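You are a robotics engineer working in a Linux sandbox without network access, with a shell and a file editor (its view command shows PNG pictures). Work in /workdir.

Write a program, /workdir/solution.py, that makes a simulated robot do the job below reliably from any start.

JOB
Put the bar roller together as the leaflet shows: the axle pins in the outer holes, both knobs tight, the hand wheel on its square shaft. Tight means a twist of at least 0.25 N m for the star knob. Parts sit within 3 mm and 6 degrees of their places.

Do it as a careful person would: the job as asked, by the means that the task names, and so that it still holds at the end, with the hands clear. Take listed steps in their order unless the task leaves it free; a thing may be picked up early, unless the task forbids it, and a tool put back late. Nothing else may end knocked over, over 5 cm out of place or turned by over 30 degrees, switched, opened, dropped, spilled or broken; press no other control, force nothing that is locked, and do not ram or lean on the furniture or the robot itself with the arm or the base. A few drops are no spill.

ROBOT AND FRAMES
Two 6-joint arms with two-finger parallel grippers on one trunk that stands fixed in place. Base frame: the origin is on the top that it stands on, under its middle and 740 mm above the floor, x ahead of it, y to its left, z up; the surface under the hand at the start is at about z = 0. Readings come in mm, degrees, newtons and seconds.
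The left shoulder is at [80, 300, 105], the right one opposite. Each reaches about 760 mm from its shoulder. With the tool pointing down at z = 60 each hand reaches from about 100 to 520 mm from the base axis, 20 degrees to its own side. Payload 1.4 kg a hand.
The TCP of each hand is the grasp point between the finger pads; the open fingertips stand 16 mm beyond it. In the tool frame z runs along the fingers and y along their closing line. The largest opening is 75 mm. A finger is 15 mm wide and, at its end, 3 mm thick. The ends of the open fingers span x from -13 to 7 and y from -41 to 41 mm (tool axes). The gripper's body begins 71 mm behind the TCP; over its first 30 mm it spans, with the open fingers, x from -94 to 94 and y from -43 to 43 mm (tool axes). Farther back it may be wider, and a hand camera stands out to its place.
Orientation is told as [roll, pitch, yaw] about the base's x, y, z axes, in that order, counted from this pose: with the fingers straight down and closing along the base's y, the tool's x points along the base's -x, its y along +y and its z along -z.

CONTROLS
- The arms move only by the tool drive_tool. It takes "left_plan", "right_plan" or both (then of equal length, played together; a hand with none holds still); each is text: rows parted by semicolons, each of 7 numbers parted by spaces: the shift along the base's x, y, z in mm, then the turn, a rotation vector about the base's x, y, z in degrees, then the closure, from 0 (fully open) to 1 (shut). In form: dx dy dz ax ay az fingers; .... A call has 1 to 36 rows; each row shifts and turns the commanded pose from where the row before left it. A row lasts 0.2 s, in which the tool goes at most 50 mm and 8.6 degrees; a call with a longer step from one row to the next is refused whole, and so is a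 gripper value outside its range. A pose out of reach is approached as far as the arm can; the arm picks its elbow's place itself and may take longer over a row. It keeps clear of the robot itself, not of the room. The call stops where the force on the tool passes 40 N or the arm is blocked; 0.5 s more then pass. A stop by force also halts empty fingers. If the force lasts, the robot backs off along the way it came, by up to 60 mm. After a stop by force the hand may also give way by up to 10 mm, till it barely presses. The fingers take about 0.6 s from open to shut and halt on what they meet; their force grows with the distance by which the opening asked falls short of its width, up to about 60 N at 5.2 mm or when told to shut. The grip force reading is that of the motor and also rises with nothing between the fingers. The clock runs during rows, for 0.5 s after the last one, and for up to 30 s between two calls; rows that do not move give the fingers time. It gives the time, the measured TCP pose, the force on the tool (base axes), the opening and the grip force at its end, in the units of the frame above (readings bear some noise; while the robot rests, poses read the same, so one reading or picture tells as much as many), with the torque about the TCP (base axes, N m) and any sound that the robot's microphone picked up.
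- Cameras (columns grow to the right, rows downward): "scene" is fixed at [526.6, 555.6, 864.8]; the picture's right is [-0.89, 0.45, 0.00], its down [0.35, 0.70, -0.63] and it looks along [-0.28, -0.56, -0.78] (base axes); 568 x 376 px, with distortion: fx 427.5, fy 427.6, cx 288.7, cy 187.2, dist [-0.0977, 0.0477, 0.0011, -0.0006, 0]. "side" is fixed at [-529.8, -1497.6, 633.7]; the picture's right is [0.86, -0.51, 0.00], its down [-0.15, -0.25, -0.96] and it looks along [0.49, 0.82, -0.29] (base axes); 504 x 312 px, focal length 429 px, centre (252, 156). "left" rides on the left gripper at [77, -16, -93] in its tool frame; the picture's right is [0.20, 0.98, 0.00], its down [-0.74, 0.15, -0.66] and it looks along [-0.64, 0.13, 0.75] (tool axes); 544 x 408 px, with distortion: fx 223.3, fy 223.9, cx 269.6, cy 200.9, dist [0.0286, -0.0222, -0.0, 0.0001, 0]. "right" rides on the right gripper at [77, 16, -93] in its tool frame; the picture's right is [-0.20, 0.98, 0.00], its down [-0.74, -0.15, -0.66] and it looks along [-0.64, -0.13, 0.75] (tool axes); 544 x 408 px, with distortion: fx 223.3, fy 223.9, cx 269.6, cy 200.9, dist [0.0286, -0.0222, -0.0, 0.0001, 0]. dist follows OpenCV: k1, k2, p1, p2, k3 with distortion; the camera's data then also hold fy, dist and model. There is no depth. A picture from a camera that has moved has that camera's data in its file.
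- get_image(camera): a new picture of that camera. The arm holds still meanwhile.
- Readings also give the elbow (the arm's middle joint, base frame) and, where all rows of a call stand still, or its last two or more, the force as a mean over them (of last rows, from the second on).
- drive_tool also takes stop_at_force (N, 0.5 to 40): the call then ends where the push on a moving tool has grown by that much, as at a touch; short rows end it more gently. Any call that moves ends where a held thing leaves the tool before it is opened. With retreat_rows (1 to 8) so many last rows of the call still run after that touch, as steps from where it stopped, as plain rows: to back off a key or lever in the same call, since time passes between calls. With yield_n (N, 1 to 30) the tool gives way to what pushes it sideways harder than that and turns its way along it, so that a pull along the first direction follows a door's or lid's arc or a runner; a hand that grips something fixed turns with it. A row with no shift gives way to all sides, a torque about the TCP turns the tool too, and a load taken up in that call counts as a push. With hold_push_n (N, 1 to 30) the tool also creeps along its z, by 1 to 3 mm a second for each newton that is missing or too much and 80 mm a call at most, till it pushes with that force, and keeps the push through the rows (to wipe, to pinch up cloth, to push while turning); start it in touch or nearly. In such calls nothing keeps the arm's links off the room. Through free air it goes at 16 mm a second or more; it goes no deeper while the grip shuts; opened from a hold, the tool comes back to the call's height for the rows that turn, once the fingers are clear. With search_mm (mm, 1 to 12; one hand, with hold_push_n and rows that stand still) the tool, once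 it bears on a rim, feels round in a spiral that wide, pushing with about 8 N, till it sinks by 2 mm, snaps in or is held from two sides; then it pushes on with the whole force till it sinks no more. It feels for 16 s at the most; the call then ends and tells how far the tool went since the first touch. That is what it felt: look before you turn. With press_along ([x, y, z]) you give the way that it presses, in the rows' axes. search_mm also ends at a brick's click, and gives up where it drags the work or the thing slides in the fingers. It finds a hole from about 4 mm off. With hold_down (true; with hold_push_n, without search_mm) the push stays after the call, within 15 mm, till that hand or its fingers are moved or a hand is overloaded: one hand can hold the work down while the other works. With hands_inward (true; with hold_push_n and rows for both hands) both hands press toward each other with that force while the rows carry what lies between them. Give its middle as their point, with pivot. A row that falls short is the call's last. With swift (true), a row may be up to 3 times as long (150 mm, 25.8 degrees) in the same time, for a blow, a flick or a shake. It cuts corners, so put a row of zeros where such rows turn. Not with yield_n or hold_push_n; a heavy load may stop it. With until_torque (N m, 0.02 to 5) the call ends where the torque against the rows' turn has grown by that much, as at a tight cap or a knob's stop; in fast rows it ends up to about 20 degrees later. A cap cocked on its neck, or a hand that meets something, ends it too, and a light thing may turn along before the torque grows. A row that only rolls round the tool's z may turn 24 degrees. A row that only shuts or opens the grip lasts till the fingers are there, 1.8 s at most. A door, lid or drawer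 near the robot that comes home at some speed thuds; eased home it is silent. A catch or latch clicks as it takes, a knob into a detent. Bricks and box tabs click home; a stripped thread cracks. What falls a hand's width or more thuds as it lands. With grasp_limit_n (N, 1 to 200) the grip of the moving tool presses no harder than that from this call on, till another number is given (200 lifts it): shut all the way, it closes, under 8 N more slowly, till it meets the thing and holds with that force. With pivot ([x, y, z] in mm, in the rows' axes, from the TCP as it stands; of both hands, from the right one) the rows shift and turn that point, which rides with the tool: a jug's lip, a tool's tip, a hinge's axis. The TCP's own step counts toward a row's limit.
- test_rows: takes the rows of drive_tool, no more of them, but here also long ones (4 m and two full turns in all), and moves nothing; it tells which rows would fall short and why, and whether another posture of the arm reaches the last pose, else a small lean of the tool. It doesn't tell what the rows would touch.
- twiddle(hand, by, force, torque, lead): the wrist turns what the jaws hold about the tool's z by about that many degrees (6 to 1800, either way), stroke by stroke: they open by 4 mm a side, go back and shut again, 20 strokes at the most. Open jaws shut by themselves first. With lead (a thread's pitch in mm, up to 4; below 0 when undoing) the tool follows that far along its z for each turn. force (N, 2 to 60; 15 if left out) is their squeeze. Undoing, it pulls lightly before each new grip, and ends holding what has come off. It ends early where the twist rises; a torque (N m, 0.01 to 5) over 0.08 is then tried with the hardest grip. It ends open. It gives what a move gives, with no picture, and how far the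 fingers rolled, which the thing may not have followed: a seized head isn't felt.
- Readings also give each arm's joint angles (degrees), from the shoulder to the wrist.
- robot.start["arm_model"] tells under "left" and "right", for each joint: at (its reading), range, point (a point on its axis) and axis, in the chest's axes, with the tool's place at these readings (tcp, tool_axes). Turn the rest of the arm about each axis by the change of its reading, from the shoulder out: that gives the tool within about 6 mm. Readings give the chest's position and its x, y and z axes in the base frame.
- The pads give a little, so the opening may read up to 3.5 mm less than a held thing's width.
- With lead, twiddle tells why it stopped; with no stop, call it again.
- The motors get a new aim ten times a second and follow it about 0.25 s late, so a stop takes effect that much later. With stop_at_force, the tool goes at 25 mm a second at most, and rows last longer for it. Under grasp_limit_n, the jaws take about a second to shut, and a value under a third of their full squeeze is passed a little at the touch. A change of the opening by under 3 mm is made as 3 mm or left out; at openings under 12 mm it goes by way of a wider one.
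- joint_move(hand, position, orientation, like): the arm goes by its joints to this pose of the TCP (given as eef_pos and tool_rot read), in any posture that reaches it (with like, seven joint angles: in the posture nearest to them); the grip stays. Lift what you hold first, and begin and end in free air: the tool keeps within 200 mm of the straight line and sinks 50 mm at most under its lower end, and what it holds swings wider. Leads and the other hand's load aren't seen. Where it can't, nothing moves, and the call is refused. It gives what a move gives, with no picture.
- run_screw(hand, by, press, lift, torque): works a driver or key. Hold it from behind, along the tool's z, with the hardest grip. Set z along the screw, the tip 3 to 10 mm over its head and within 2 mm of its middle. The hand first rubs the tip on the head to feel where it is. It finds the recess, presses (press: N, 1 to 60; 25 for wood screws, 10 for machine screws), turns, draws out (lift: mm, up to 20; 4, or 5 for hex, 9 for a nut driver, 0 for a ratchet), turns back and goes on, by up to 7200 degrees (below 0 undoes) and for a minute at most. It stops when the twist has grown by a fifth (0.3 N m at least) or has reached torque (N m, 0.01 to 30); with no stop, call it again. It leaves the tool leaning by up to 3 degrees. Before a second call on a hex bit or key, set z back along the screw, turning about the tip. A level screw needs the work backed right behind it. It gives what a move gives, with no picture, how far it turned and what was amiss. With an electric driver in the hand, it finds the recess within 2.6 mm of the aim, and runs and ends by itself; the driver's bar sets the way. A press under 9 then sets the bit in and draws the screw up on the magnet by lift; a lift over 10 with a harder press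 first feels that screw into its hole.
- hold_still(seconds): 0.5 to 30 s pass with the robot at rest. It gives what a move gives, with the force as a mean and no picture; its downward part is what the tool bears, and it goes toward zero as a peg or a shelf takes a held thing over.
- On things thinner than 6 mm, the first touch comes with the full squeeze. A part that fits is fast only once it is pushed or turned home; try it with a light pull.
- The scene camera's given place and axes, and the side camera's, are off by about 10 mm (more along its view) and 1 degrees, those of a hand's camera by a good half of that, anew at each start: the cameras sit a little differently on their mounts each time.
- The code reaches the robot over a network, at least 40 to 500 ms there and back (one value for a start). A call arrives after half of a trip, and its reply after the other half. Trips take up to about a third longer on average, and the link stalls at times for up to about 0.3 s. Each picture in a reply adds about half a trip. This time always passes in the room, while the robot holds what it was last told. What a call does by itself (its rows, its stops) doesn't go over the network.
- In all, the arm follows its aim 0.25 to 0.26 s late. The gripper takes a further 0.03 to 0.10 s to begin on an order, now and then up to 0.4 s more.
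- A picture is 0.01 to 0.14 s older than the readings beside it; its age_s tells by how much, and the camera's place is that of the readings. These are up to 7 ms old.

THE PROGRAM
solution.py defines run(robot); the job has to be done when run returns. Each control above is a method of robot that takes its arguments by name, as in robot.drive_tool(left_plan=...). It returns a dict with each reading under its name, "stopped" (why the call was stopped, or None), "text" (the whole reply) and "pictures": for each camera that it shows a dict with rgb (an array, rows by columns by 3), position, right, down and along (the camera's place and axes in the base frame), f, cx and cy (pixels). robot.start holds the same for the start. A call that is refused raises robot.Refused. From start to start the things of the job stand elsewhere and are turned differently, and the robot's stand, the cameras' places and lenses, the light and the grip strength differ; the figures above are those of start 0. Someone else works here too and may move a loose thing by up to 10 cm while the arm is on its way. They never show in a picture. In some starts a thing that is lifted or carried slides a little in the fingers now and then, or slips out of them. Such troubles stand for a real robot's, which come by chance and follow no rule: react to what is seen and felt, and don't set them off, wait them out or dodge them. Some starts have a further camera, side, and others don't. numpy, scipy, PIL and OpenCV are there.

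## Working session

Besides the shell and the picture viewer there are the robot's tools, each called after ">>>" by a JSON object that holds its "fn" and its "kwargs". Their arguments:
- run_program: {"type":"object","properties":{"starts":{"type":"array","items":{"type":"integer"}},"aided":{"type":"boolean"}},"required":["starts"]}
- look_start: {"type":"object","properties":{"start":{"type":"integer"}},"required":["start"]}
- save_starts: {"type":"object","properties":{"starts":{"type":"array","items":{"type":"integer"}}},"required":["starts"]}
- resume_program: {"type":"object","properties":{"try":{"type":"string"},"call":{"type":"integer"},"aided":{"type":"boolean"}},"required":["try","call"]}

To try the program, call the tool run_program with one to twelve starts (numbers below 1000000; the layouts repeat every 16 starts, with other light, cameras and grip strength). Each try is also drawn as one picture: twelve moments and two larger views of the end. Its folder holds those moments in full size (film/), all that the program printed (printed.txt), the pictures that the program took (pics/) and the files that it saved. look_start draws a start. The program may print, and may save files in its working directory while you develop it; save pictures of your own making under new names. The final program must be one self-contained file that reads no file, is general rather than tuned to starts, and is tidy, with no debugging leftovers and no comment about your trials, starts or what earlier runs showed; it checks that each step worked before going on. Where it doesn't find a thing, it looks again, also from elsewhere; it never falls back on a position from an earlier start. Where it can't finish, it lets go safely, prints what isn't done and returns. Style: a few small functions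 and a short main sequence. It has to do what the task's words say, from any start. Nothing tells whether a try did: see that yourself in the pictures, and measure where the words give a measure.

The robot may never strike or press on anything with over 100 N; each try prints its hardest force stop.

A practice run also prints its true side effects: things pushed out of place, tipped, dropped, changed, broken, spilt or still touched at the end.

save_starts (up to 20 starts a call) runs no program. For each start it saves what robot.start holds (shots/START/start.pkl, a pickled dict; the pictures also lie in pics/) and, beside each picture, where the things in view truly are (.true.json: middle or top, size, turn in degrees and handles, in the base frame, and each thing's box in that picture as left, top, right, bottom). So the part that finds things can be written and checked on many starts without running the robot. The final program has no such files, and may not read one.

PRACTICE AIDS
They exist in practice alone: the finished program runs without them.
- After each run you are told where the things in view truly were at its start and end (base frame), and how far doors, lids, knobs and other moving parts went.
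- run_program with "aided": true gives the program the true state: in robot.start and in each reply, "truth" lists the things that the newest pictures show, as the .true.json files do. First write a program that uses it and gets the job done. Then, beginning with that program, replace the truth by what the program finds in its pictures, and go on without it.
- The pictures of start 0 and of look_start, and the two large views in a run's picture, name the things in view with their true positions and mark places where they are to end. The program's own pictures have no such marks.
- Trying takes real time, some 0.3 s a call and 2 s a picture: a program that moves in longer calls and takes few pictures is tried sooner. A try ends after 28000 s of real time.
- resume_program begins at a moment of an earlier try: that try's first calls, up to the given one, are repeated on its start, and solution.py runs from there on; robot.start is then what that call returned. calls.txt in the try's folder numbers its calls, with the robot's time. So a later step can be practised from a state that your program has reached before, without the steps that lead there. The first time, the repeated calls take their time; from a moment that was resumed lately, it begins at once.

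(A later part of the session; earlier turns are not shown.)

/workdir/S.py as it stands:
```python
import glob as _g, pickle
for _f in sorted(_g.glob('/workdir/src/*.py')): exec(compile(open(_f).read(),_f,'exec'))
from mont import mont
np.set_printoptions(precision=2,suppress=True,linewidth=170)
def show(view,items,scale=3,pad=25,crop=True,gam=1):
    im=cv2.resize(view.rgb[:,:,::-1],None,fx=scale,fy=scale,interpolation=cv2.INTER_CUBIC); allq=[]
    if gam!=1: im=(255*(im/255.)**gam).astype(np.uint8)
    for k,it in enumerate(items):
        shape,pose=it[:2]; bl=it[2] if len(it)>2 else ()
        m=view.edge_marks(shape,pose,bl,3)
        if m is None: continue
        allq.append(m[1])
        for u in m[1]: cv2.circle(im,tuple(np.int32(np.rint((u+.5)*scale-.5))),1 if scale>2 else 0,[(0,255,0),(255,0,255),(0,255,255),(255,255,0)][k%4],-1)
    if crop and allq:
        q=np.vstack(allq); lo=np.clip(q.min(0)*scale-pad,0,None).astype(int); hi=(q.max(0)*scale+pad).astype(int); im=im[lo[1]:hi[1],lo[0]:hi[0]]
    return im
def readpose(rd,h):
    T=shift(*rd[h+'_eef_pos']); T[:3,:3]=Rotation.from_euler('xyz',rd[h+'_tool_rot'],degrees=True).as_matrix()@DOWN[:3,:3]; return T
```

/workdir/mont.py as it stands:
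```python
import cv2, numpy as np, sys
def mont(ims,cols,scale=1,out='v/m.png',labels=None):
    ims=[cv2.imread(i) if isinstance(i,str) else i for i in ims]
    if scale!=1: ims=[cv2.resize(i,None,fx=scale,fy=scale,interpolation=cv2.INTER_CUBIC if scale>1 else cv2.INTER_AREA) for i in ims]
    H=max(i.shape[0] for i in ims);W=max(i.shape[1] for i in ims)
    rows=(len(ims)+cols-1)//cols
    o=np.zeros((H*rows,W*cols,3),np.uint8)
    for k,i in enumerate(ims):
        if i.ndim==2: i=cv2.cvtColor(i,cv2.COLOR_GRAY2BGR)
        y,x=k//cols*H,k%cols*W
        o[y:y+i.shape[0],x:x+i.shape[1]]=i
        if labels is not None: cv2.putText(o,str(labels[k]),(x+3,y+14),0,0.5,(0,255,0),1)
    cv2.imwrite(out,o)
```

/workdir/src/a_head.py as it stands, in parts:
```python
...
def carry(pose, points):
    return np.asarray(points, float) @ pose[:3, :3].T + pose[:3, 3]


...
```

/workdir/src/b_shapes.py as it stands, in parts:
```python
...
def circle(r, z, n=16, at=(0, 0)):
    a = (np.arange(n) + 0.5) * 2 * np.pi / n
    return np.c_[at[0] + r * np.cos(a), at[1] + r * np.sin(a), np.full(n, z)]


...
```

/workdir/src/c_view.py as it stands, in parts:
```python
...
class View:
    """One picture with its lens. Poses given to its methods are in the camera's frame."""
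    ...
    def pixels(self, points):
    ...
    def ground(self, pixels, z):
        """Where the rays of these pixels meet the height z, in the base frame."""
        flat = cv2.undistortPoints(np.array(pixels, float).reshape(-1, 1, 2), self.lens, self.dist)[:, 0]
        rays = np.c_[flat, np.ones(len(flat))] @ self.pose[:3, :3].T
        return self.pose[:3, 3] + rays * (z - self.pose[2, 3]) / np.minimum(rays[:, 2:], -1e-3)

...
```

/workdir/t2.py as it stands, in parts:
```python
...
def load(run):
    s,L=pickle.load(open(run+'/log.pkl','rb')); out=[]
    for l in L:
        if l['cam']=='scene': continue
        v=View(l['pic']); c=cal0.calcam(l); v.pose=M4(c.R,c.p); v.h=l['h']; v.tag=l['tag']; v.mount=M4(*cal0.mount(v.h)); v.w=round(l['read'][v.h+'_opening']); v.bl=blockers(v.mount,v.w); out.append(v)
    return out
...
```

View /workdir/v/m.png

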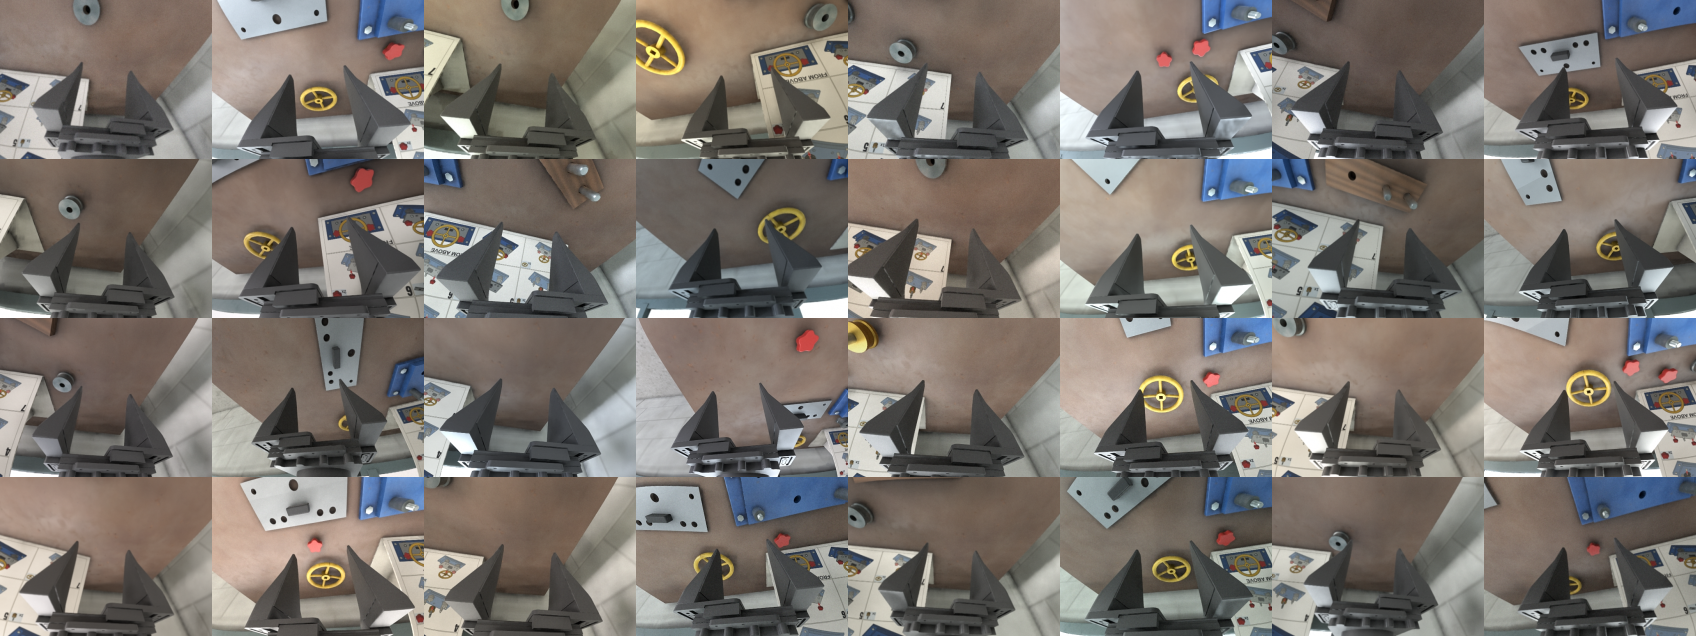

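```bash
cd /workdir && cat > t5.py <<'EOF'
from S import *
ims=[]
for i in (0,1,2,5,7,9,10,15):
    s=pickle.load(open(f'shots/{i}/start.pkl','rb')); v=View(s['pictures']['scene'])
    xs=np.arange(900,-250,-4.); ys=np.arange(800,-1000,-4.); Xg=np.stack([*np.meshgrid(xs,ys,indexing='ij'),np.zeros((len(xs),len(ys)))],-1)
    uv=v.pixels(carry(inv(v.pose),Xg)).astype(np.float32); im=cv2.remap(v.rgb,uv,None,cv2.INTER_LINEAR)[:,:,::-1]; im=(255*(im/255.)**.7).astype(np.uint8).copy()
    for x in range(-200,900,100):
        for y in range(-900,800,100): cv2.circle(im,(int((800-y)/4),int((900-x)/4)),3 if x==y==0 else 1,(0,0,255),-1)
    ims.append(im)
mont(ims,4,labels=(0,1,2,5,7,9,10,15))
# mast
def ray(i,uv):
    v=View(pickle.load(open(f'shots/{i}/start.pkl','rb'))['pictures']['scene']); g=v.ground([uv],-500)[0]; o=v.pose[:3,3]; d=g-o; return o+d*(-o[1]/d[1])
print(ray(7,(763-568,995-752)),ray(7,(668-568,835-752)),ray(12,(748-568,605-376)),ray(12,(628-568,465-376)),ray(12,(638-568,425-376)),ray(6,(150,890-752)))
EOF
python3 t5.py
```

```text
[-9.33 -0.   59.55] [-174.18    0.    539.02] [  3.68   0.   100.52] [-153.27    0.    613.81] [-111.77    0.    684.52] [-167.77    0.    530.47]
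```

View /workdir/v/m.png

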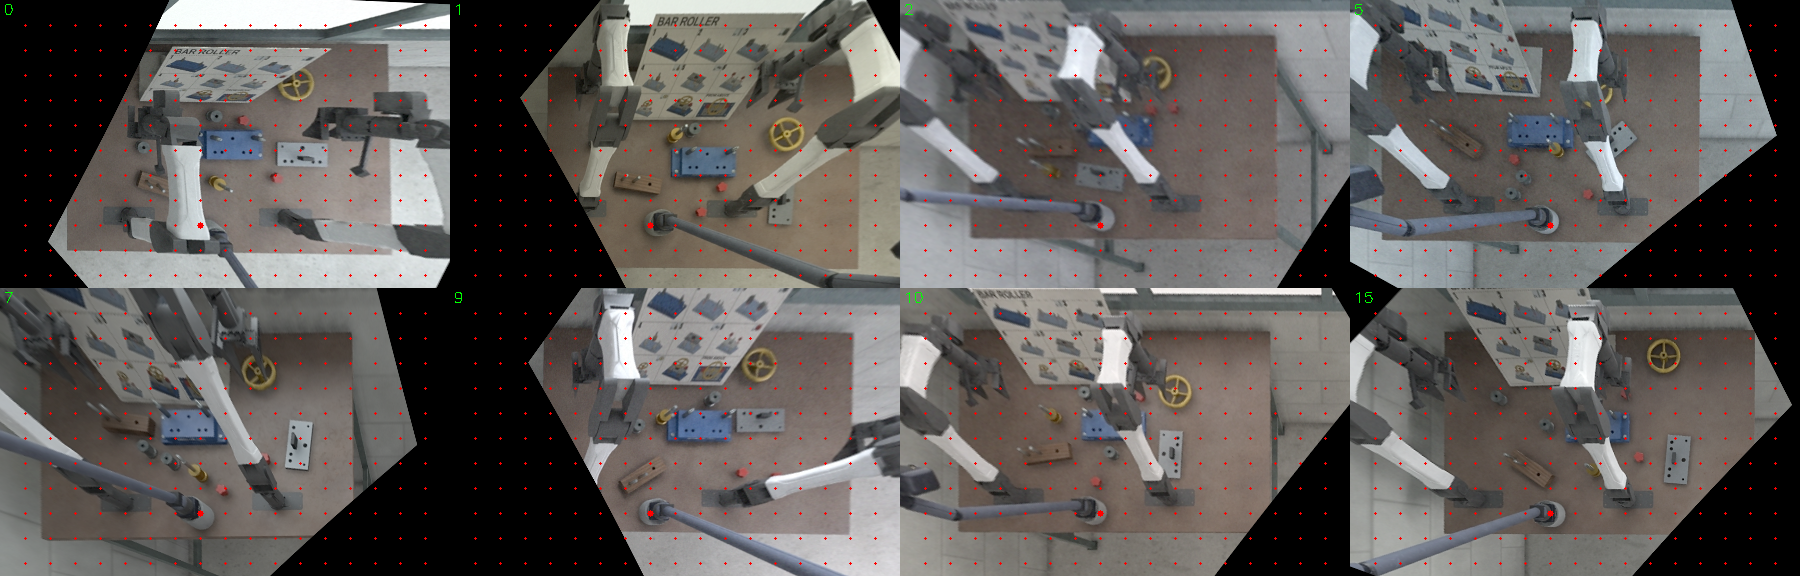

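```bash
cd /workdir; ls; wc -l src/*.py *.py; cat src/a_head.py
```

```text
S.py
ba0.pkl
ba0.py
build.py
cal0.pkl
cal0.py
cam.py
devlib.py
edge.py
exp.py
kfit.py
kin.py
mont.py
pics
pm.py
runs
shots
solution.py
src
start0
t1.py
t2.py
t3.py
t4.py
t5.py
v
  138 src/a_head.py
   87 src/b_shapes.py
  116 src/c_view.py
   18 S.py
   66 ba0.py
    5 build.py
   12 cal0.py
   25 cam.py
   45 devlib.py
   73 edge.py
   23 exp.py
   40 kfit.py
   40 kin.py
   13 mont.py
   85 pm.py
  108 solution.py
   14 t1.py
   17 t2.py
   19 t3.py
   13 t4.py
   14 t5.py
  971 total
"""Assembles the bar roller: pins, idle rollers, drive roller, cover, knobs, hand wheel.

Lengths are in mm. A pose is a 4x4 matrix; a part's frame has its origin under its foot, z up.
Each arm calibrates itself on the machine's base with its hand camera. Parts are found by
colour, measured by fitting their edges, and measured again in the hand before they are set in.
"""
import cv2
import numpy as np
from scipy.ndimage import gaussian_filter1d
from scipy.spatial import ConvexHull
from scipy.spatial.transform import Rotation

inv, norm, rad = np.linalg.inv, np.linalg.norm, np.radians
X, Y, Z = np.eye(3)


class Trouble(Exception):
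    """A step did not work."""


# ---------------------------------------------------------------- poses

def turn(axis, angle):
    """Pose(s) turned by angle (radians, may be an array) about axis 0, 1 or 2."""
    c, s = np.cos(angle), np.sin(angle)
    out = np.zeros(np.shape(angle) + (4, 4))
    i, j = (axis + 1) % 3, (axis + 2) % 3
    out[..., axis, axis] = out[..., 3, 3] = 1
    out[..., i, i], out[..., i, j], out[..., j, i], out[..., j, j] = c, -s, s, c
    return out


def shift(x=0.0, y=0.0, z=0.0):
    out = np.eye(4)
    out[:3, 3] = x, y, z
    return out


def pose_of(step):
    """Pose from a shift and a rotation vector."""
    out = shift(*step[:3])
    out[:3, :3] = cv2.Rodrigues(np.array(step[3:], float))[0]
    return out


def step_of(pose):
    return np.r_[pose[:3, 3], Rotation.from_matrix(pose[:3, :3]).as_rotvec()]


def carry(pose, points):
    return np.asarray(points, float) @ pose[:3, :3].T + pose[:3, 3]


def unit(v):
    return v / (norm(v, axis=-1, keepdims=True) + 1e-12)


def wrap(angle, period=2 * np.pi):
    return (angle + period / 2) % period - period / 2


def yaw_of(pose):
    return np.arctan2(pose[1, 0], pose[0, 0])


def lean_of(pose):
    """Degrees between a pose's z and the vertical."""
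    return np.degrees(np.arccos(np.clip(pose[2, 2], -1, 1)))


def spread(*sigmas):
    """Covariance from three deviations in mm and three in degrees."""
    return np.diag(np.r_[sigmas[:3], rad(sigmas[3:])] ** 2)


def slopes(function, at, h=1e-4):
    """Value and Jacobian of a vector function."""
    value = function(at)
    return value, np.array([(function(at + d) - value) / h for d in h * np.eye(len(at))]).T


DOWN = turn(1, np.pi)


class Chain:
    """Closed-form kinematics of one arm, from the robot's own arm model."""

    def __init__(self, start, hand):
        model, used = start["arm_model"][hand], [0, 1, 3, 4, 5, 6]
        q = rad(model["at"])[used]
        point = np.array(model["point"])[used] + [0, 0, start["chest position"][2]]
        axis = np.array(model["axis"])[used]
        tcp = np.array(model["tcp"]) + [0, 0, start["chest position"][2]]
        self.low, self.high = rad(model["range"])[used].T
        self.sign = np.sign(axis[0, 2])
        self.foot = np.array([*point[0, :2], point[1, 2]])
        self.shoulder = norm(point[1, :2] - point[0, :2])
        self.upper, self.fore = norm(point[2] - point[1]), norm(point[3] - point[2])
        self.bend = np.arccos((point[3] - point[2])[2] / self.fore) - q[1] - q[2]
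        wrist = point[4] + axis[4] * (axis[4] @ (point[5] - point[4]))
        self.neck = norm(wrist - point[3])
        self.tip = DOWN @ shift(*(np.array(model["tool_axes"]) @ (tcp - wrist)))

    def links(self, q):
        """Frames of the upper arm, forearm, wrist and tool for joint angles (..., 6)."""
        q = np.moveaxis(np.asarray(q), -1, 0)
        upper = shift(*self.foot) @ turn(2, self.sign * q[0]) @ shift(self.shoulder) @ turn(1, q[1])
        fore = upper @ shift(z=self.upper) @ turn(1, q[2] + self.bend)
        wrist = fore @ shift(z=self.fore) @ turn(1, q[3] - self.bend - np.pi) @ shift(z=-self.neck)
        tool = wrist @ turn(0, self.sign * (np.pi / 2 - q[4])) @ turn(2, -self.sign * q[5])
        return upper, fore, wrist, tool @ self.tip

    def tool(self, q):
        return self.links(q)[3]

    def joints(self, tool):
        """Joint angles for tool pose(s); NaN where out of reach."""
        wrist = tool @ inv(self.tip)
        d = wrist[..., :3, 3] - self.foot
        azimuth = np.arctan2(d[..., 1], d[..., 0])
        m = turn(2, -azimuth) @ wrist
        pitch = np.arctan2(m[..., 0, 2], m[..., 2, 2])
        side = -np.arcsin(np.clip(m[..., 1, 2], -1, 1))
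        roll = np.arctan2(m[..., 1, 0], m[..., 1, 1])
        r = np.hypot(d[..., 0], d[..., 1]) - self.shoulder + self.neck * np.sin(pitch)
        z = d[..., 2] + self.neck * np.cos(pitch)
        cosine = (r * r + z * z - self.upper ** 2 - self.fore ** 2) / (2 * self.upper * self.fore)
        elbow = np.arccos(np.where(np.abs(cosine) < 1, cosine, np.nan))
        lift = np.arctan2(r, z) - np.arctan2(self.fore * np.sin(elbow), self.upper + self.fore * cosine)
        return np.stack([self.sign * azimuth, lift, elbow - self.bend,
                         wrap(np.pi + pitch - lift - elbow + self.bend),
                         np.pi / 2 - self.sign * side, -self.sign * roll], -1)

    def margin(self, q):
        """Degrees to the nearest joint limit; negative where out of reach."""
        return np.degrees(np.nan_to_num(np.minimum(q - self.low, self.high - q), nan=-1).min(-1))
```

```bash
cd /workdir; cat src/b_shapes.py src/c_view.py
```

```text
# ---------------------------------------------------------------- shapes

RED, YELLOW, BLUE, GREY, WOOD, DARK = range(6)
ANY, HOLE = 0, 1


def circle(r, z, n=16, at=(0, 0)):
    a = (np.arange(n) + 0.5) * 2 * np.pi / n
    return np.c_[at[0] + r * np.cos(a), at[1] + r * np.sin(a), np.full(n, z)]


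class Shape:
    """Convex solids, for occlusion and clearance, and edge samples, for fitting.

    An edge sample holds a point, its tangent, a radius and a kind. With a radius it stands for
    the outline of a round bar, on the side given by the radius' sign.
    """

    def __init__(self):
        self.solids, self.holes, self.edges = [], [], np.zeros((0, 8))

    def solid(self, corners, colour):
        corners = np.array(corners, float)
        planes = np.unique(ConvexHull(corners).equations.round(5), axis=0)
        self.solids.append((corners, planes, colour))
        return self

    def line(self, corners, radius=0, kind=ANY, step=3.0):
        corners = np.array(corners, float)
        for a, b in zip(corners, corners[1:]):
            n = max(1, int(norm(b - a) / step + 0.37))
            points = a + (np.arange(n)[:, None] + 0.5) / n * (b - a)
            for r in {radius, -radius}:
                self.edges = np.r_[self.edges, np.c_[points, np.tile([*unit(b - a), r, kind], (n, 1))]]
        return self

    def ring(self, r, z, at=(0, 0), radius=0, kind=ANY):
        points = circle(r, z, max(20, int(2.1 * r + 0.37)), at)
        tangents = unit(np.cross(Z, points - [*at, z]))
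        for side in {radius, -radius}:
            self.edges = np.r_[self.edges, np.c_[points, tangents, np.tile([side, kind], (len(points), 1))]]
        return self

    def hole(self, r, z, at=(0, 0)):
        self.holes.append(circle(r, z, at=at))
        return self.ring(r, z, at, kind=HOLE)

    def bar(self, r, z0, z1, colour, at=(0, 0), rims=(0, 1)):
        for k in rims:
            self.ring(r, (z0, z1)[k], at)
        self.line([[*at, z0], [*at, z1]], radius=r, step=2.0)
        return self.solid(np.r_[circle(r, z0, at=at), circle(r, z1, at=at)], colour)

    def box(self, x0, x1, y0, y1, z0, z1, colour, rims=(0, 1), step=4.0):
        outline = [(x0, y0), (x1, y0), (x1, y1), (x0, y1), (x0, y0)]
        for k in rims:
            self.line([(*p, (z0, z1)[k]) for p in outline], step=step)
        for p in outline[:4] if 0 in rims else ():
            self.line([(*p, z0), (*p, z1)], step=step)
        return self.solid([(*p, z) for p in outline[:4] for z in (z0, z1)], colour)

    def hides(self, points, eye, grow):
        """Which points (own frame) lie behind a solid, grown by so much, as seen from eye."""
        hidden = np.zeros(len(points), bool)
        for _, planes, _ in self.solids:
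            height = points @ planes[:, :3].T + planes[:, 3] - grow
            climb = (eye - points) @ planes[:, :3].T
            t = -height / np.where(np.abs(climb) < 1e-9, 1e-9, climb)
            enter, leave = np.where(climb < 0, t, 0).max(1), np.where(climb < 0, 1, t).min(1)
            hidden |= np.maximum(enter, 0) < np.minimum(leave, 1)
        return hidden

    def distance(self, points):
        """A lower bound of the distance from points (own frame) to the solids."""
        return np.min([(points @ p[:, :3].T + p[:, 3]).max(-1) for _, p, _ in self.solids], 0)

    def outline(self, eye):
        """Points, tangents and kinds of the edge samples that are in sight from eye."""
        points, tangents, r, kind = self.edges[:, :3], self.edges[:, 3:6], self.edges[:, 6:7], self.edges[:, 7]
        across = np.cross(tangents, eye - points)
        ratio = np.clip(np.abs(r) / (norm(across, axis=1, keepdims=True) + 1e-9), 0, 1)
        points = points + r * np.sqrt(1 - ratio ** 2) * unit(across) \
            + np.abs(r) * ratio * unit(np.cross(across, tangents))
        seen = ~self.hides(points, eye, -0.25)
        return points[seen], tangents[seen], kind[seen]


# ---------------------------------------------------------------- pictures

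class View:
    """One picture with its lens. Poses given to its methods are in the camera's frame."""

    def __init__(self, picture):
        self.rgb = np.asarray(picture["rgb"])
        self.lens = np.array([[picture["f"], 0, picture["cx"]],
                              [0, picture.get("fy", picture["f"]), picture["cy"]], [0, 0, 1]])
        self.dist = np.array(picture.get("dist", np.zeros(5)), float)
        self.light = cv2.GaussianBlur((self.rgb.astype(np.float32) / 255) ** 2.2, (0, 0), 0.6)
        self.pose = shift(*picture["position"])
        axes = np.array([picture["right"], picture["down"], picture["along"]]).T
        self.pose[:3, :3] = Rotation.from_matrix(axes).as_matrix()

    def pixels(self, points):
        k1, k2, p1, p2, k3 = self.dist
        x, y = np.moveaxis(points[..., :2] / np.maximum(points[..., 2:], 1), -1, 0)
        r2 = np.minimum(x * x + y * y, 3)
        gain = 1 + r2 * (k1 + r2 * (k2 + r2 * k3))
        flat = np.stack([x * gain + 2 * p1 * x * y + p2 * (r2 + 2 * x * x),
                         y * gain + 2 * p2 * x * y + p1 * (r2 + 2 * y * y)], -1)
        return flat * self.lens.diagonal()[:2] + self.lens[:2, 2]

    def inside(self, pixels, border=4):
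        return ((pixels > border) & (pixels < np.array(self.rgb.shape[1::-1]) - 1 - border)).all(-1)

    def ground(self, pixels, z):
        """Where the rays of these pixels meet the height z, in the base frame."""
        flat = cv2.undistortPoints(np.array(pixels, float).reshape(-1, 1, 2), self.lens, self.dist)[:, 0]
        rays = np.c_[flat, np.ones(len(flat))] @ self.pose[:3, :3].T
        return self.pose[:3, 3] + rays * (z - self.pose[2, 3]) / np.minimum(rays[:, 2:], -1e-3)

    def edge_marks(self, shape, pose, blockers, reach):
        """Looks across each visible model edge for steps in colour.

        Returns the edge points, their pixels, normals, and along each normal the offsets and
        strengths of the steps.
        """
        points, tangents, kind = shape.outline(inv(pose)[:3, 3])
        spots = carry(pose, points)
        seen = self.inside(self.pixels(spots)) & (spots[:, 2] > 20)
        for other, place, grow in blockers:
            seen[seen] = ~other.hides(carry(inv(place), spots[seen]), inv(place)[:3, 3], grow)
        points, tangents, kind, pixels = points[seen], tangents[seen], kind[seen], self.pixels(spots[seen])
        if len(points) < 8:
            return None
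        along = unit(self.pixels(carry(pose, points + 0.1 * tangents)) - pixels)
        normals = np.c_[along[:, 1], -along[:, 0]]
        s = np.arange(-reach - 3, reach + 3.1, 0.5)
        profile = 0
        for k in (-1, 0, 1):
            grid = ((pixels + k * along)[:, None] + s[:, None] * normals[:, None]).astype(np.float32)
            profile = profile + cv2.remap(self.light, grid, None, cv2.INTER_LINEAR,
                                          borderMode=cv2.BORDER_REPLICATE) / 3
        slope = gaussian_filter1d(profile, 1.2, axis=1, order=1, mode="nearest")
        outward = self.pixels(carry(pose, points + 0.1 * np.cross(tangents, Z))) - pixels
        brighter = slope.mean(2) * np.sign((outward * normals).sum(1))[:, None]
        chroma = slope - slope.sum(2, keepdims=True) * profile / (profile.sum(2, keepdims=True) + 1e-4)
        step = np.where(kind[:, None] == HOLE, brighter, np.hypot(slope.mean(2), 1.5 * norm(chroma, axis=2)))
        before, top, after = step[:, :-2], step[:, 1:-1], step[:, 2:]
        peak = (top > before) & (top >= after) & (np.abs(s[1:-1]) <= reach)
        offsets = s[1:-1] + 0.25 * (before - after) / np.minimum(before - 2 * top + after, -1e-9)
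        contrast = top / (profile.mean(2)[:, 1:-1] + 0.004) ** 0.6
        strength = np.where(peak, np.clip((contrast - 0.008) / 0.03, 0, 1) + np.clip(contrast, 0, 0.3), 0)
        best = np.argsort(-strength, 1)[:, :6]
        return points, pixels, normals, np.take_along_axis(offsets, best, 1), np.take_along_axis(strength, best, 1)

    def fit(self, shape, pose, doubt, blockers=(), reach=8, guess=None):
        """Fits a shape's edges, given its expected pose and the covariance of that (own frame).

        Returns a Fit, or None if too little of the shape is in sight.
        """
        prior, expected, pose = inv(doubt), pose, pose if guess is None else guess
        for reach, widths in ((reach, (3, 2, 1.5, 1)), (3, (1.2, 0.8, 0.6, 0.6))):
            marks = self.edge_marks(shape, pose, blockers, reach)
            if marks is None:
                return None
            points, pixels, normals, offsets, strength = marks
            across = lambda p: ((self.pixels(carry(p, points)) - pixels) * normals).sum(1)
            jacobian = slopes(lambda d: across(pose @ pose_of(d)), np.zeros(6))[1]
            moved = best_slide(normals, offsets, strength, reach) if reach > 3 else np.zeros(len(points))
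            for width in np.repeat(widths, 2):
                pull = strength * np.exp(-0.5 * ((offsets - moved[:, None]) / width) ** 2)
                weight = np.minimum(pull.max(1), 1)
                miss = offsets[np.arange(len(points)), pull.argmax(1)] - across(pose)
                information = jacobian.T @ (weight[:, None] * jacobian)
                gradient = jacobian.T @ (weight * miss)
                away = step_of(inv(expected) @ pose)
                pose = pose @ pose_of(np.linalg.solve(information + prior, gradient - prior @ away))
                moved = across(pose)
        away = step_of(inv(expected) @ pose)
        return Fit(pose, information, prior, away, weight.mean(), len(points))


class Fit:
    """A fitted pose, what the picture alone tells of it, and the share of edges that agree."""

    def __init__(self, pose, information, prior, away, support, count):
        self.pose, self.information, self.support, self.count = pose, information, support, count
        self.doubt, self.pull = inv(information + prior), prior @ away
        self.surprise = np.sqrt(away @ prior @ away)


def best_slide(normals, offsets, strength, reach):
    """The slide in the picture that brings most edge samples onto a step, along each normal."""
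    grid = np.arange(-reach, reach + 1.0)
    slides = np.stack(np.meshgrid(grid, grid), -1).reshape(-1, 2)
    slides = slides[norm(slides, axis=1) <= reach]
    fine = np.arange(-reach, reach + 0.1, 0.5)
    table = (strength[:, None] * np.exp(-0.5 * ((offsets[:, None] - fine[:, None]) / 1.2) ** 2)).max(2)
    moved = slides @ normals.T
    score = table[np.arange(len(normals)), np.rint(2 * (moved + reach)).astype(int)].mean(1)
    return moved[np.argmax(score * (1 - 0.2 * (norm(slides, axis=1) / reach) ** 2))]
```

```bash
cd /workdir; cat pm.py S.py build.py t2.py cal0.py; cat devlib.py
```

```text
from S import *
def m_base(g):
    s=Shape(); T=g['top']
    s.box(g['x0'],g['x1'],-g['ty'],g['ty'],g['fz'],T,BLUE,rims=(1,)).box(g['fx0'],g['fx1'],-g['fy'],g['fy'],0,g['fz'],BLUE)
    for y in (66,-66,g['hi'],-g['hi']): s.hole(g['hr'],T,(0,y))
    s.hole(g['dr'],T,(g['dx'],0))
    for y in (g['py'],-g['py']):
        s.bar(g['pr'],T,g['pz'],GREY,(g['px'],y)).bar(g['sr'],g['pz'],g['sz']-1,GREY,(g['px'],y),rims=()).ring(g['st'],g['sz'],(g['px'],y))
    return s
G_base=dict(top=26.5,x0=-26,x1=78.2,ty=96,fz=9.7,fx0=-30,fx1=84,fy=124.7,hi=40,hr=6.4,dr=6.2,dx=52,py=76,px=56,pr=8.9,pz=58.4,sr=3.8,sz=74.2,st=3.1)
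def m_finger(g,w):
    s=Shape()
    for sg in(1,-1):
        zs=[g['tz'],7,-1,-10,-25,-42]; ts=[g['t0'],g['t1'],g['t2'],g['t3'],g['t4'],g['t5']]
        near=[(g['xn'],sg*(w/2+t),z) for z,t in zip(zs,ts)]
        far=[(g['f0'],sg*w/2,g['tz']),(g['f1'],sg*w/2,0),(g['f2'],sg*w/2,-15),(g['f3'],sg*w/2,-30)]
        inner=[(g['xi'],sg*w/2,g['tz']),(g['xi2'],sg*w/2,-50)]
        s.line(near,step=1.5).line(far,step=1.5).line([far[0],inner[0],near[0]],step=0.7)
        for k in range(5):
            z0,z1=zs[k],zs[k+1]; fx=lambda z:np.interp(-z,[-p[2] for p in far]+[42],[p[0] for p in far]+[-48])
            s.solid([near[k],near[k+1]]+[(x,sg*(w/2+t),z) for z in (z0,z1) for x,t in ((g['xn'],0),(fx(z),0),(fx(z),2))],DARK)
    return s
G_finger=dict(tz=14.7,t0=2.45,t1=4.05,t2=5.5,t3=6.8,t4=12.6,t5=19.8,xn=5.75,f0=-5.5,f1=-18.4,f2=-28.4,f3=-38.9,xi=5.5,xi2=8)
def m_idle(g):
    return Shape().bar(g['r'],0,g['f'],GREY).bar(g['w'],g['f'],g['h']-g['f'],GREY,rims=()).bar(g['r'],g['h']-g['f'],g['h'],GREY).hole(g['b'],g['h'])
G_idle=dict(r=22,f=6,w=19,h=30,b=6.5)
def m_pin(g):
    return Shape().bar(g['r'],g['c'],68-g['c'],GREY,rims=()).ring(g['rt'],g['h']).ring(g['rt'],0)
def m_block(g):
    s=Shape().box(-g['l'],g['l'],-g['w'],g['w'],0,g['h'],WOOD).hole(g['hr'],g['h'],(g['hx'],0))
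    for x in(g['p1'],g['p2']): s.bar(g['r'],g['h'],71,GREY,(x,0),rims=()).ring(g['rt'],g['top'],(x,0))
    return s
G_block=dict(l=90,w=30,h=22,hr=6.5,hx=45,p1=-20,p2=-65,r=6,rt=4.5,top=73)
def m_drive(g):
    s=Shape().bar(6,0,g['z0'],GREY).bar(g['r'],g['z0'],g['z0']+g['f'],YELLOW).bar(g['w'],g['z0']+g['f'],g['z1']-g['f'],YELLOW,rims=()).bar(g['r'],g['z1']-g['f'],g['z1'],YELLOW)
    return s.bar(g['sr'],g['z1'],g['z2'],GREY).box(-g['q'],g['q'],-g['q'],g['q'],g['z2'],g['z3'],GREY,step=1.5)
G_drive=dict(r=22,f=6,w=19,z0=15,z1=45,sr=7,z2=83,z3=101,q=5)
def m_cover(g):
    s=Shape().box(g['x0'],g['x1'],-g['l'],g['l'],0,g['t'],GREY).box(g['hx0'],g['hx1'],-g['hl'],g['hl'],g['t'],g['h'],DARK,step=2.5)
    for y in (66,-66,g['hi'],-g['hi']): s.hole(g['hr'],g['t'],(0,y))
    for y in (g['py'],-g['py']): s.hole(g['sr'],g['t'],(g['px'],y))
    return s.hole(g['dr'],g['t'],(g['dx'],0))
G_cover=dict(x0=-20,x1=70,l=94,t=6,hx0=4,hx1=16,hl=20,h=30,hi=40,hr=7,py=76,px=56,sr=4.8,dr=8,dx=52)
def star(g,z):
    a=np.arange(61)*2*np.pi/60; r=g['r']+g['a']*np.cos(5*a)+g['a2']*np.cos(10*a); return np.c_[r*np.cos(a),r*np.sin(a),a*0+z]
def m_knob(g):
    s=Shape().bar(g['hr'],0,g['z0'],RED,rims=(0,)).line(star(g,g['z1'])).line(star(g,g['z0'])).solid(np.r_[circle(g['r']-g['a'],g['z0']),circle(g['r']-g['a'],g['z1'])],RED)
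    for k in range(5): s.solid(np.r_[star(g,g['z0'])[np.arange(12*k-4,12*k+5)%60],star(g,g['z1'])[np.arange(12*k-4,12*k+5)%60]],RED)
    return s
G_knob=dict(r=17,a=2,a2=0,hr=9,z0=10,z1=22)
def m_wheel(g):
    s=Shape().ring(g['R'],g['z'],radius=g['r']).bar(g['hr'],0,g['hz'],YELLOW); q=g['q']
    s.line([(q,q,g['hz']),(-q,q,g['hz']),(-q,-q,g['hz']),(q,-q,g['hz']),(q,q,g['hz'])],step=1.5)
    for d in (X,Y,-X,-Y): s.line([d*14+Z*g['sz0'],d*52+Z*g['sz1']],radius=g['sr'],step=2)
    for k in range(24):
        s.solid([(turn(2,(k+j)*np.pi/12)[:3,:3]@[g['R']+u,0,g['z']+v]) for j in(0,1) for u,v,_ in circle(g['r'],0,8)],YELLOW)
    return s
G_wheel=dict(R=60,z=20,r=7,hr=13,hz=26,q=5.5,sz0=20,sz1=20,sr=3.5)
def blockers(mountT,w):
    return [(m_finger(G_finger,w),inv(mountT),2.0)]
def bundle(model,G,obs,fixed=(),doubt=spread(2,2,2,.4,.4,.4),reaches=(5,4,3,2.5,2),gsd=3):
    """obs: list of [view,pose(cam frame),blockers,args]; joint fit of dims and per-picture pose corrections"""
    G=dict(G); G0=dict(G); keys=[k for k in G if k not in fixed]; N=len(keys); exp=[o[1].copy() for o in obs]; poses=[o[1].copy() for o in obs]; P=inv(doubt)
    for reach in reaches:
        H=np.eye(N)/gsd**2; b=np.array([G0[k]-G[k] for k in keys])/gsd**2; back=[]; cache={}; sup=[]
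        for n,(v,_,bl,args) in enumerate(obs):
            if args not in cache: cache[args]=[model(G,*args)]+[model({**G,k:G[k]+1e-3},*args) for k in keys]
            M=cache[args]; T=poses[n]; m=v.edge_marks(M[0],T,bl,reach)
            if m is None: back.append(None); continue
            pts,pix,nor,off,st=m; eye=inv(T)[:3,3]
            def allpts(s):
                s2=Shape(); s2.edges=s.edges; return s2.outline(eye)[0]
            A=allpts(M[0]); idx=np.array([np.argmin(np.abs(A-p).sum(1)) for p in pts])
            ac=lambda p,Q:((v.pixels(carry(p,Q))-pix)*nor).sum(1)
            Jg=np.array([ac(T,allpts(s)[idx])/1e-3 for s in M[1:]]).T; Jp=slopes(lambda d:ac(T@pose_of(d),pts),np.zeros(6))[1]
            pull=st*np.exp(-.5*(off/(0.35*reach))**2); w=np.minimum(pull.max(1),1); r=off[np.arange(len(pts)),pull.argmax(1)]; sup.append(w.mean())
            Hpp=Jp.T@(w[:,None]*Jp)+P; Hgp=Jg.T@(w[:,None]*Jp); bp=Jp.T@(w*r)-P@step_of(inv(exp[n])@T)
            H+=Jg.T@(w[:,None]*Jg)-Hgp@inv(Hpp)@Hgp.T; b+=Jg.T@(w*r)-Hgp@inv(Hpp)@bp; back.append((Hpp,Hgp,bp))
        d=np.linalg.solve(H,b)
        for k,x in zip(keys,d): G[k]+=x
        for n,q in enumerate(back):
            if q is not None: poses[n]=poses[n]@pose_of(np.linalg.solve(q[0],q[2]-q[1].T@d))
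    sd=np.sqrt(np.diag(inv(H)))
    print('support %.2f'%np.mean(sup),' '.join(f'{k}={G[k]:.2f}({s:.2f})' for k,s in zip(keys,sd)))
    return G,poses,np.array([step_of(inv(e)@p)*[1,1,1,57.3,57.3,57.3] for e,p in zip(exp,poses)])
import glob as _g, pickle
for _f in sorted(_g.glob('/workdir/src/*.py')): exec(compile(open(_f).read(),_f,'exec'))
from mont import mont
np.set_printoptions(precision=2,suppress=True,linewidth=170)
def show(view,items,scale=3,pad=25,crop=True,gam=1):
    im=cv2.resize(view.rgb[:,:,::-1],None,fx=scale,fy=scale,interpolation=cv2.INTER_CUBIC); allq=[]
    if gam!=1: im=(255*(im/255.)**gam).astype(np.uint8)
    for k,it in enumerate(items):
        shape,pose=it[:2]; bl=it[2] if len(it)>2 else ()
        m=view.edge_marks(shape,pose,bl,3)
        if m is None: continue
        allq.append(m[1])
        for u in m[1]: cv2.circle(im,tuple(np.int32(np.rint((u+.5)*scale-.5))),1 if scale>2 else 0,[(0,255,0),(255,0,255),(0,255,255),(255,255,0)][k%4],-1)
    if crop and allq:
        q=np.vstack(allq); lo=np.clip(q.min(0)*scale-pad,0,None).astype(int); hi=(q.max(0)*scale+pad).astype(int); im=im[lo[1]:hi[1],lo[0]:hi[0]]
    return im
def readpose(rd,h):
    T=shift(*rd[h+'_eef_pos']); T[:3,:3]=Rotation.from_euler('xyz',rd[h+'_tool_rot'],degrees=True).as_matrix()@DOWN[:3,:3]; return T
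import glob,sys
def source(extra=()):
    return ''.join(open(f).read() for f in sorted(glob.glob('/workdir/src/*.py')))+''.join('\n'+open(f).read() for f in extra)
if __name__=='__main__':
    open('/workdir/solution.py','w').write(source(sys.argv[1:]).rstrip()+'\n')
from pm import *
import cal0, time
def M4(R,p): T=np.eye(4); T[:3,:3]=R; T[:3,3]=p; return T
def load(run):
    s,L=pickle.load(open(run+'/log.pkl','rb')); out=[]
    for l in L:
        if l['cam']=='scene': continue
        v=View(l['pic']); c=cal0.calcam(l); v.pose=M4(c.R,c.p); v.h=l['h']; v.tag=l['tag']; v.mount=M4(*cal0.mount(v.h)); v.w=round(l['read'][v.h+'_opening']); v.bl=blockers(v.mount,v.w); out.append(v)
    return out
if __name__=='__main__':
    V4=load('runs/004_start0'); V5=load('runs/005_start0')
    obs=[[v,inv(v.mount),(),(v.w,)] for v in V5 if v.tag=='finger' and v.w>10]
    G,poses,d=bundle(m_finger,G_finger,obs,doubt=spread(.7,.7,.7,.15,.15,.15),reaches=(6,5,4,3,3,2,2,2),gsd=2); print(d)
    mont([show(obs[i][0],[(m_finger(G,*obs[i][3]),poses[i])],scale=2.5) for i in (0,3,6,9)],2)
    B=shift(*cal0.x[:2])@turn(2,rad(cal0.x[3]))
    obs=[[v,inv(v.pose)@B,v.bl,()] for v in V4]
    G,poses,d=bundle(m_base,G_base,obs,fixed=('top',),reaches=(5,4,3,3,2,2)); print(d.mean(0),d.std(0))
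from cam import *
import pickle
x,MOUNT=pickle.load(open('cal0.pkl','rb')); s0=pickle.load(open('shots/0/start.pkl','rb')); K={h:Kin(s0,h) for h in('left','right')}
def mount(h):
    a=x[5:29] if h=='left' else x[29:53]
    return expm(np.radians(a[9:12]))@MOUNT[h][0],MOUNT[h][1]+a[6:9]
def tool(h,rd):
    a=x[5:29] if h=='left' else x[29:53]
    q,e=K[h].ik(np.array(rd[h+'_eef_pos']),rpy2R(rd[h+'_tool_rot']),np.radians(np.array(rd[h+'_joint angles'])[J]))
    return K[h].fk(q+np.radians(a[:6]))
def calcam(l):
    h=l['cam']; c=Cam(l['pic']); p,R=tool(h,l['read']); Rm,pm=mount(h); c.R=R@Rm; c.p=p+R@pm; return c
import pickle
LOG=[]
def Rz(a): return expm(np.array([0,0,np.radians(a)]))
def Ry(a): return expm(np.array([0,np.radians(a),0]))
class Arm:
    def __init__(s,robot,h):
        s.r=robot; s.h=h; s.k=Kin(robot.start,h); s.last=robot.start; s.g=0
        s.cp,s.cR=s.read(); s.cq=s.q()
    def read(s): return np.array(s.last[s.h+'_eef_pos']),rpy2R(s.last[s.h+'_tool_rot'])
    def q(s): return np.radians(np.array(s.last[s.h+'_joint angles'])[J])
    def att(s,p,tilt,roll=0):
        az=np.degrees(np.arctan2(p[1]-s.k.pt[0][1],p[0]-s.k.pt[0][0]))
        return Rz(az)@Ry(-tilt)@Rz(roll)@DOWN
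    def ok(s,p,R):
        q,e=s.k.ik(np.array(p,float),R)
        return e<0.5 and (q>s.k.lim[:,0]+0.05).all() and (q<s.k.lim[:,1]-0.05).all()
    def rows(s,poses,still=2,**kw):
        out=[]
        for p,R in poses:
            out.append(' '.join(f'{x:.3f}' for x in [*(p-s.cp),*np.degrees(logm(R@s.cR.T)),s.g])); s.cp,s.cR=p,R
        out+=[f'0 0 0 0 0 0 {s.g}']*still
        for i in range(0,len(out),36):
            s.last=s.r.drive_tool(**{s.h+'_plan':';'.join(out[i:i+36])},**kw)
        t=[l for l in s.last['text'].split('\n') if ':' not in l or 'reach' in l or 'stop' in l]
        if t or s.last['stopped']: print(t,s.last['stopped'])
        return s.last
    def go(s,p,R,v=35,w=7,**kw):
        p=np.array(p,float)
        q0,_=s.k.ik(s.cp,s.cR,s.q()); q1,_=s.k.ik(p,R)
        n=1
        while True:
            P=[s.k.fk(q0+(q1-q0)*i/n) for i in range(n+1)]
            if all(np.linalg.norm(a[0]-b[0])<v and np.degrees(np.linalg.norm(logm(a[1]@b[1].T)))<w for a,b in zip(P,P[1:])): break
            n+=1
        return s.rows(P[1:],**kw)
    def line(s,d,v=10,**kw):
        d=np.array(d,float); n=int(np.ceil(max(np.linalg.norm(d)/v,1e-3)))
        return s.rows([(s.cp+d*(i+1)/n,s.cR) for i in range(n)],**kw)
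    def pic(s,c=None,tag=''):
        c=c or s.h
        r=s.r.get_image(camera=c); LOG.append(dict(cam=c,tag=tag,pic=r['pictures'][c],truth=r.get('truth'),read={k:v for k,v in s.last.items() if k not in('pictures','text')},cmd=(s.cp,s.cR),h=s.h)); return r
    def show(s,t=''):
        p,R=s.read(); q,_=s.k.ik(s.cp,s.cR,s.q())
        print(t,'pos',p,'err',np.round(p-s.cp,1),np.round(np.degrees(logm(R@s.cR.T)),1),'dq',np.round(np.degrees(s.q()-q),1),'F',s.last[s.h+'_contact_force'])
def save(robot): pickle.dump((robot.start,LOG),open('log.pkl','wb'))
```

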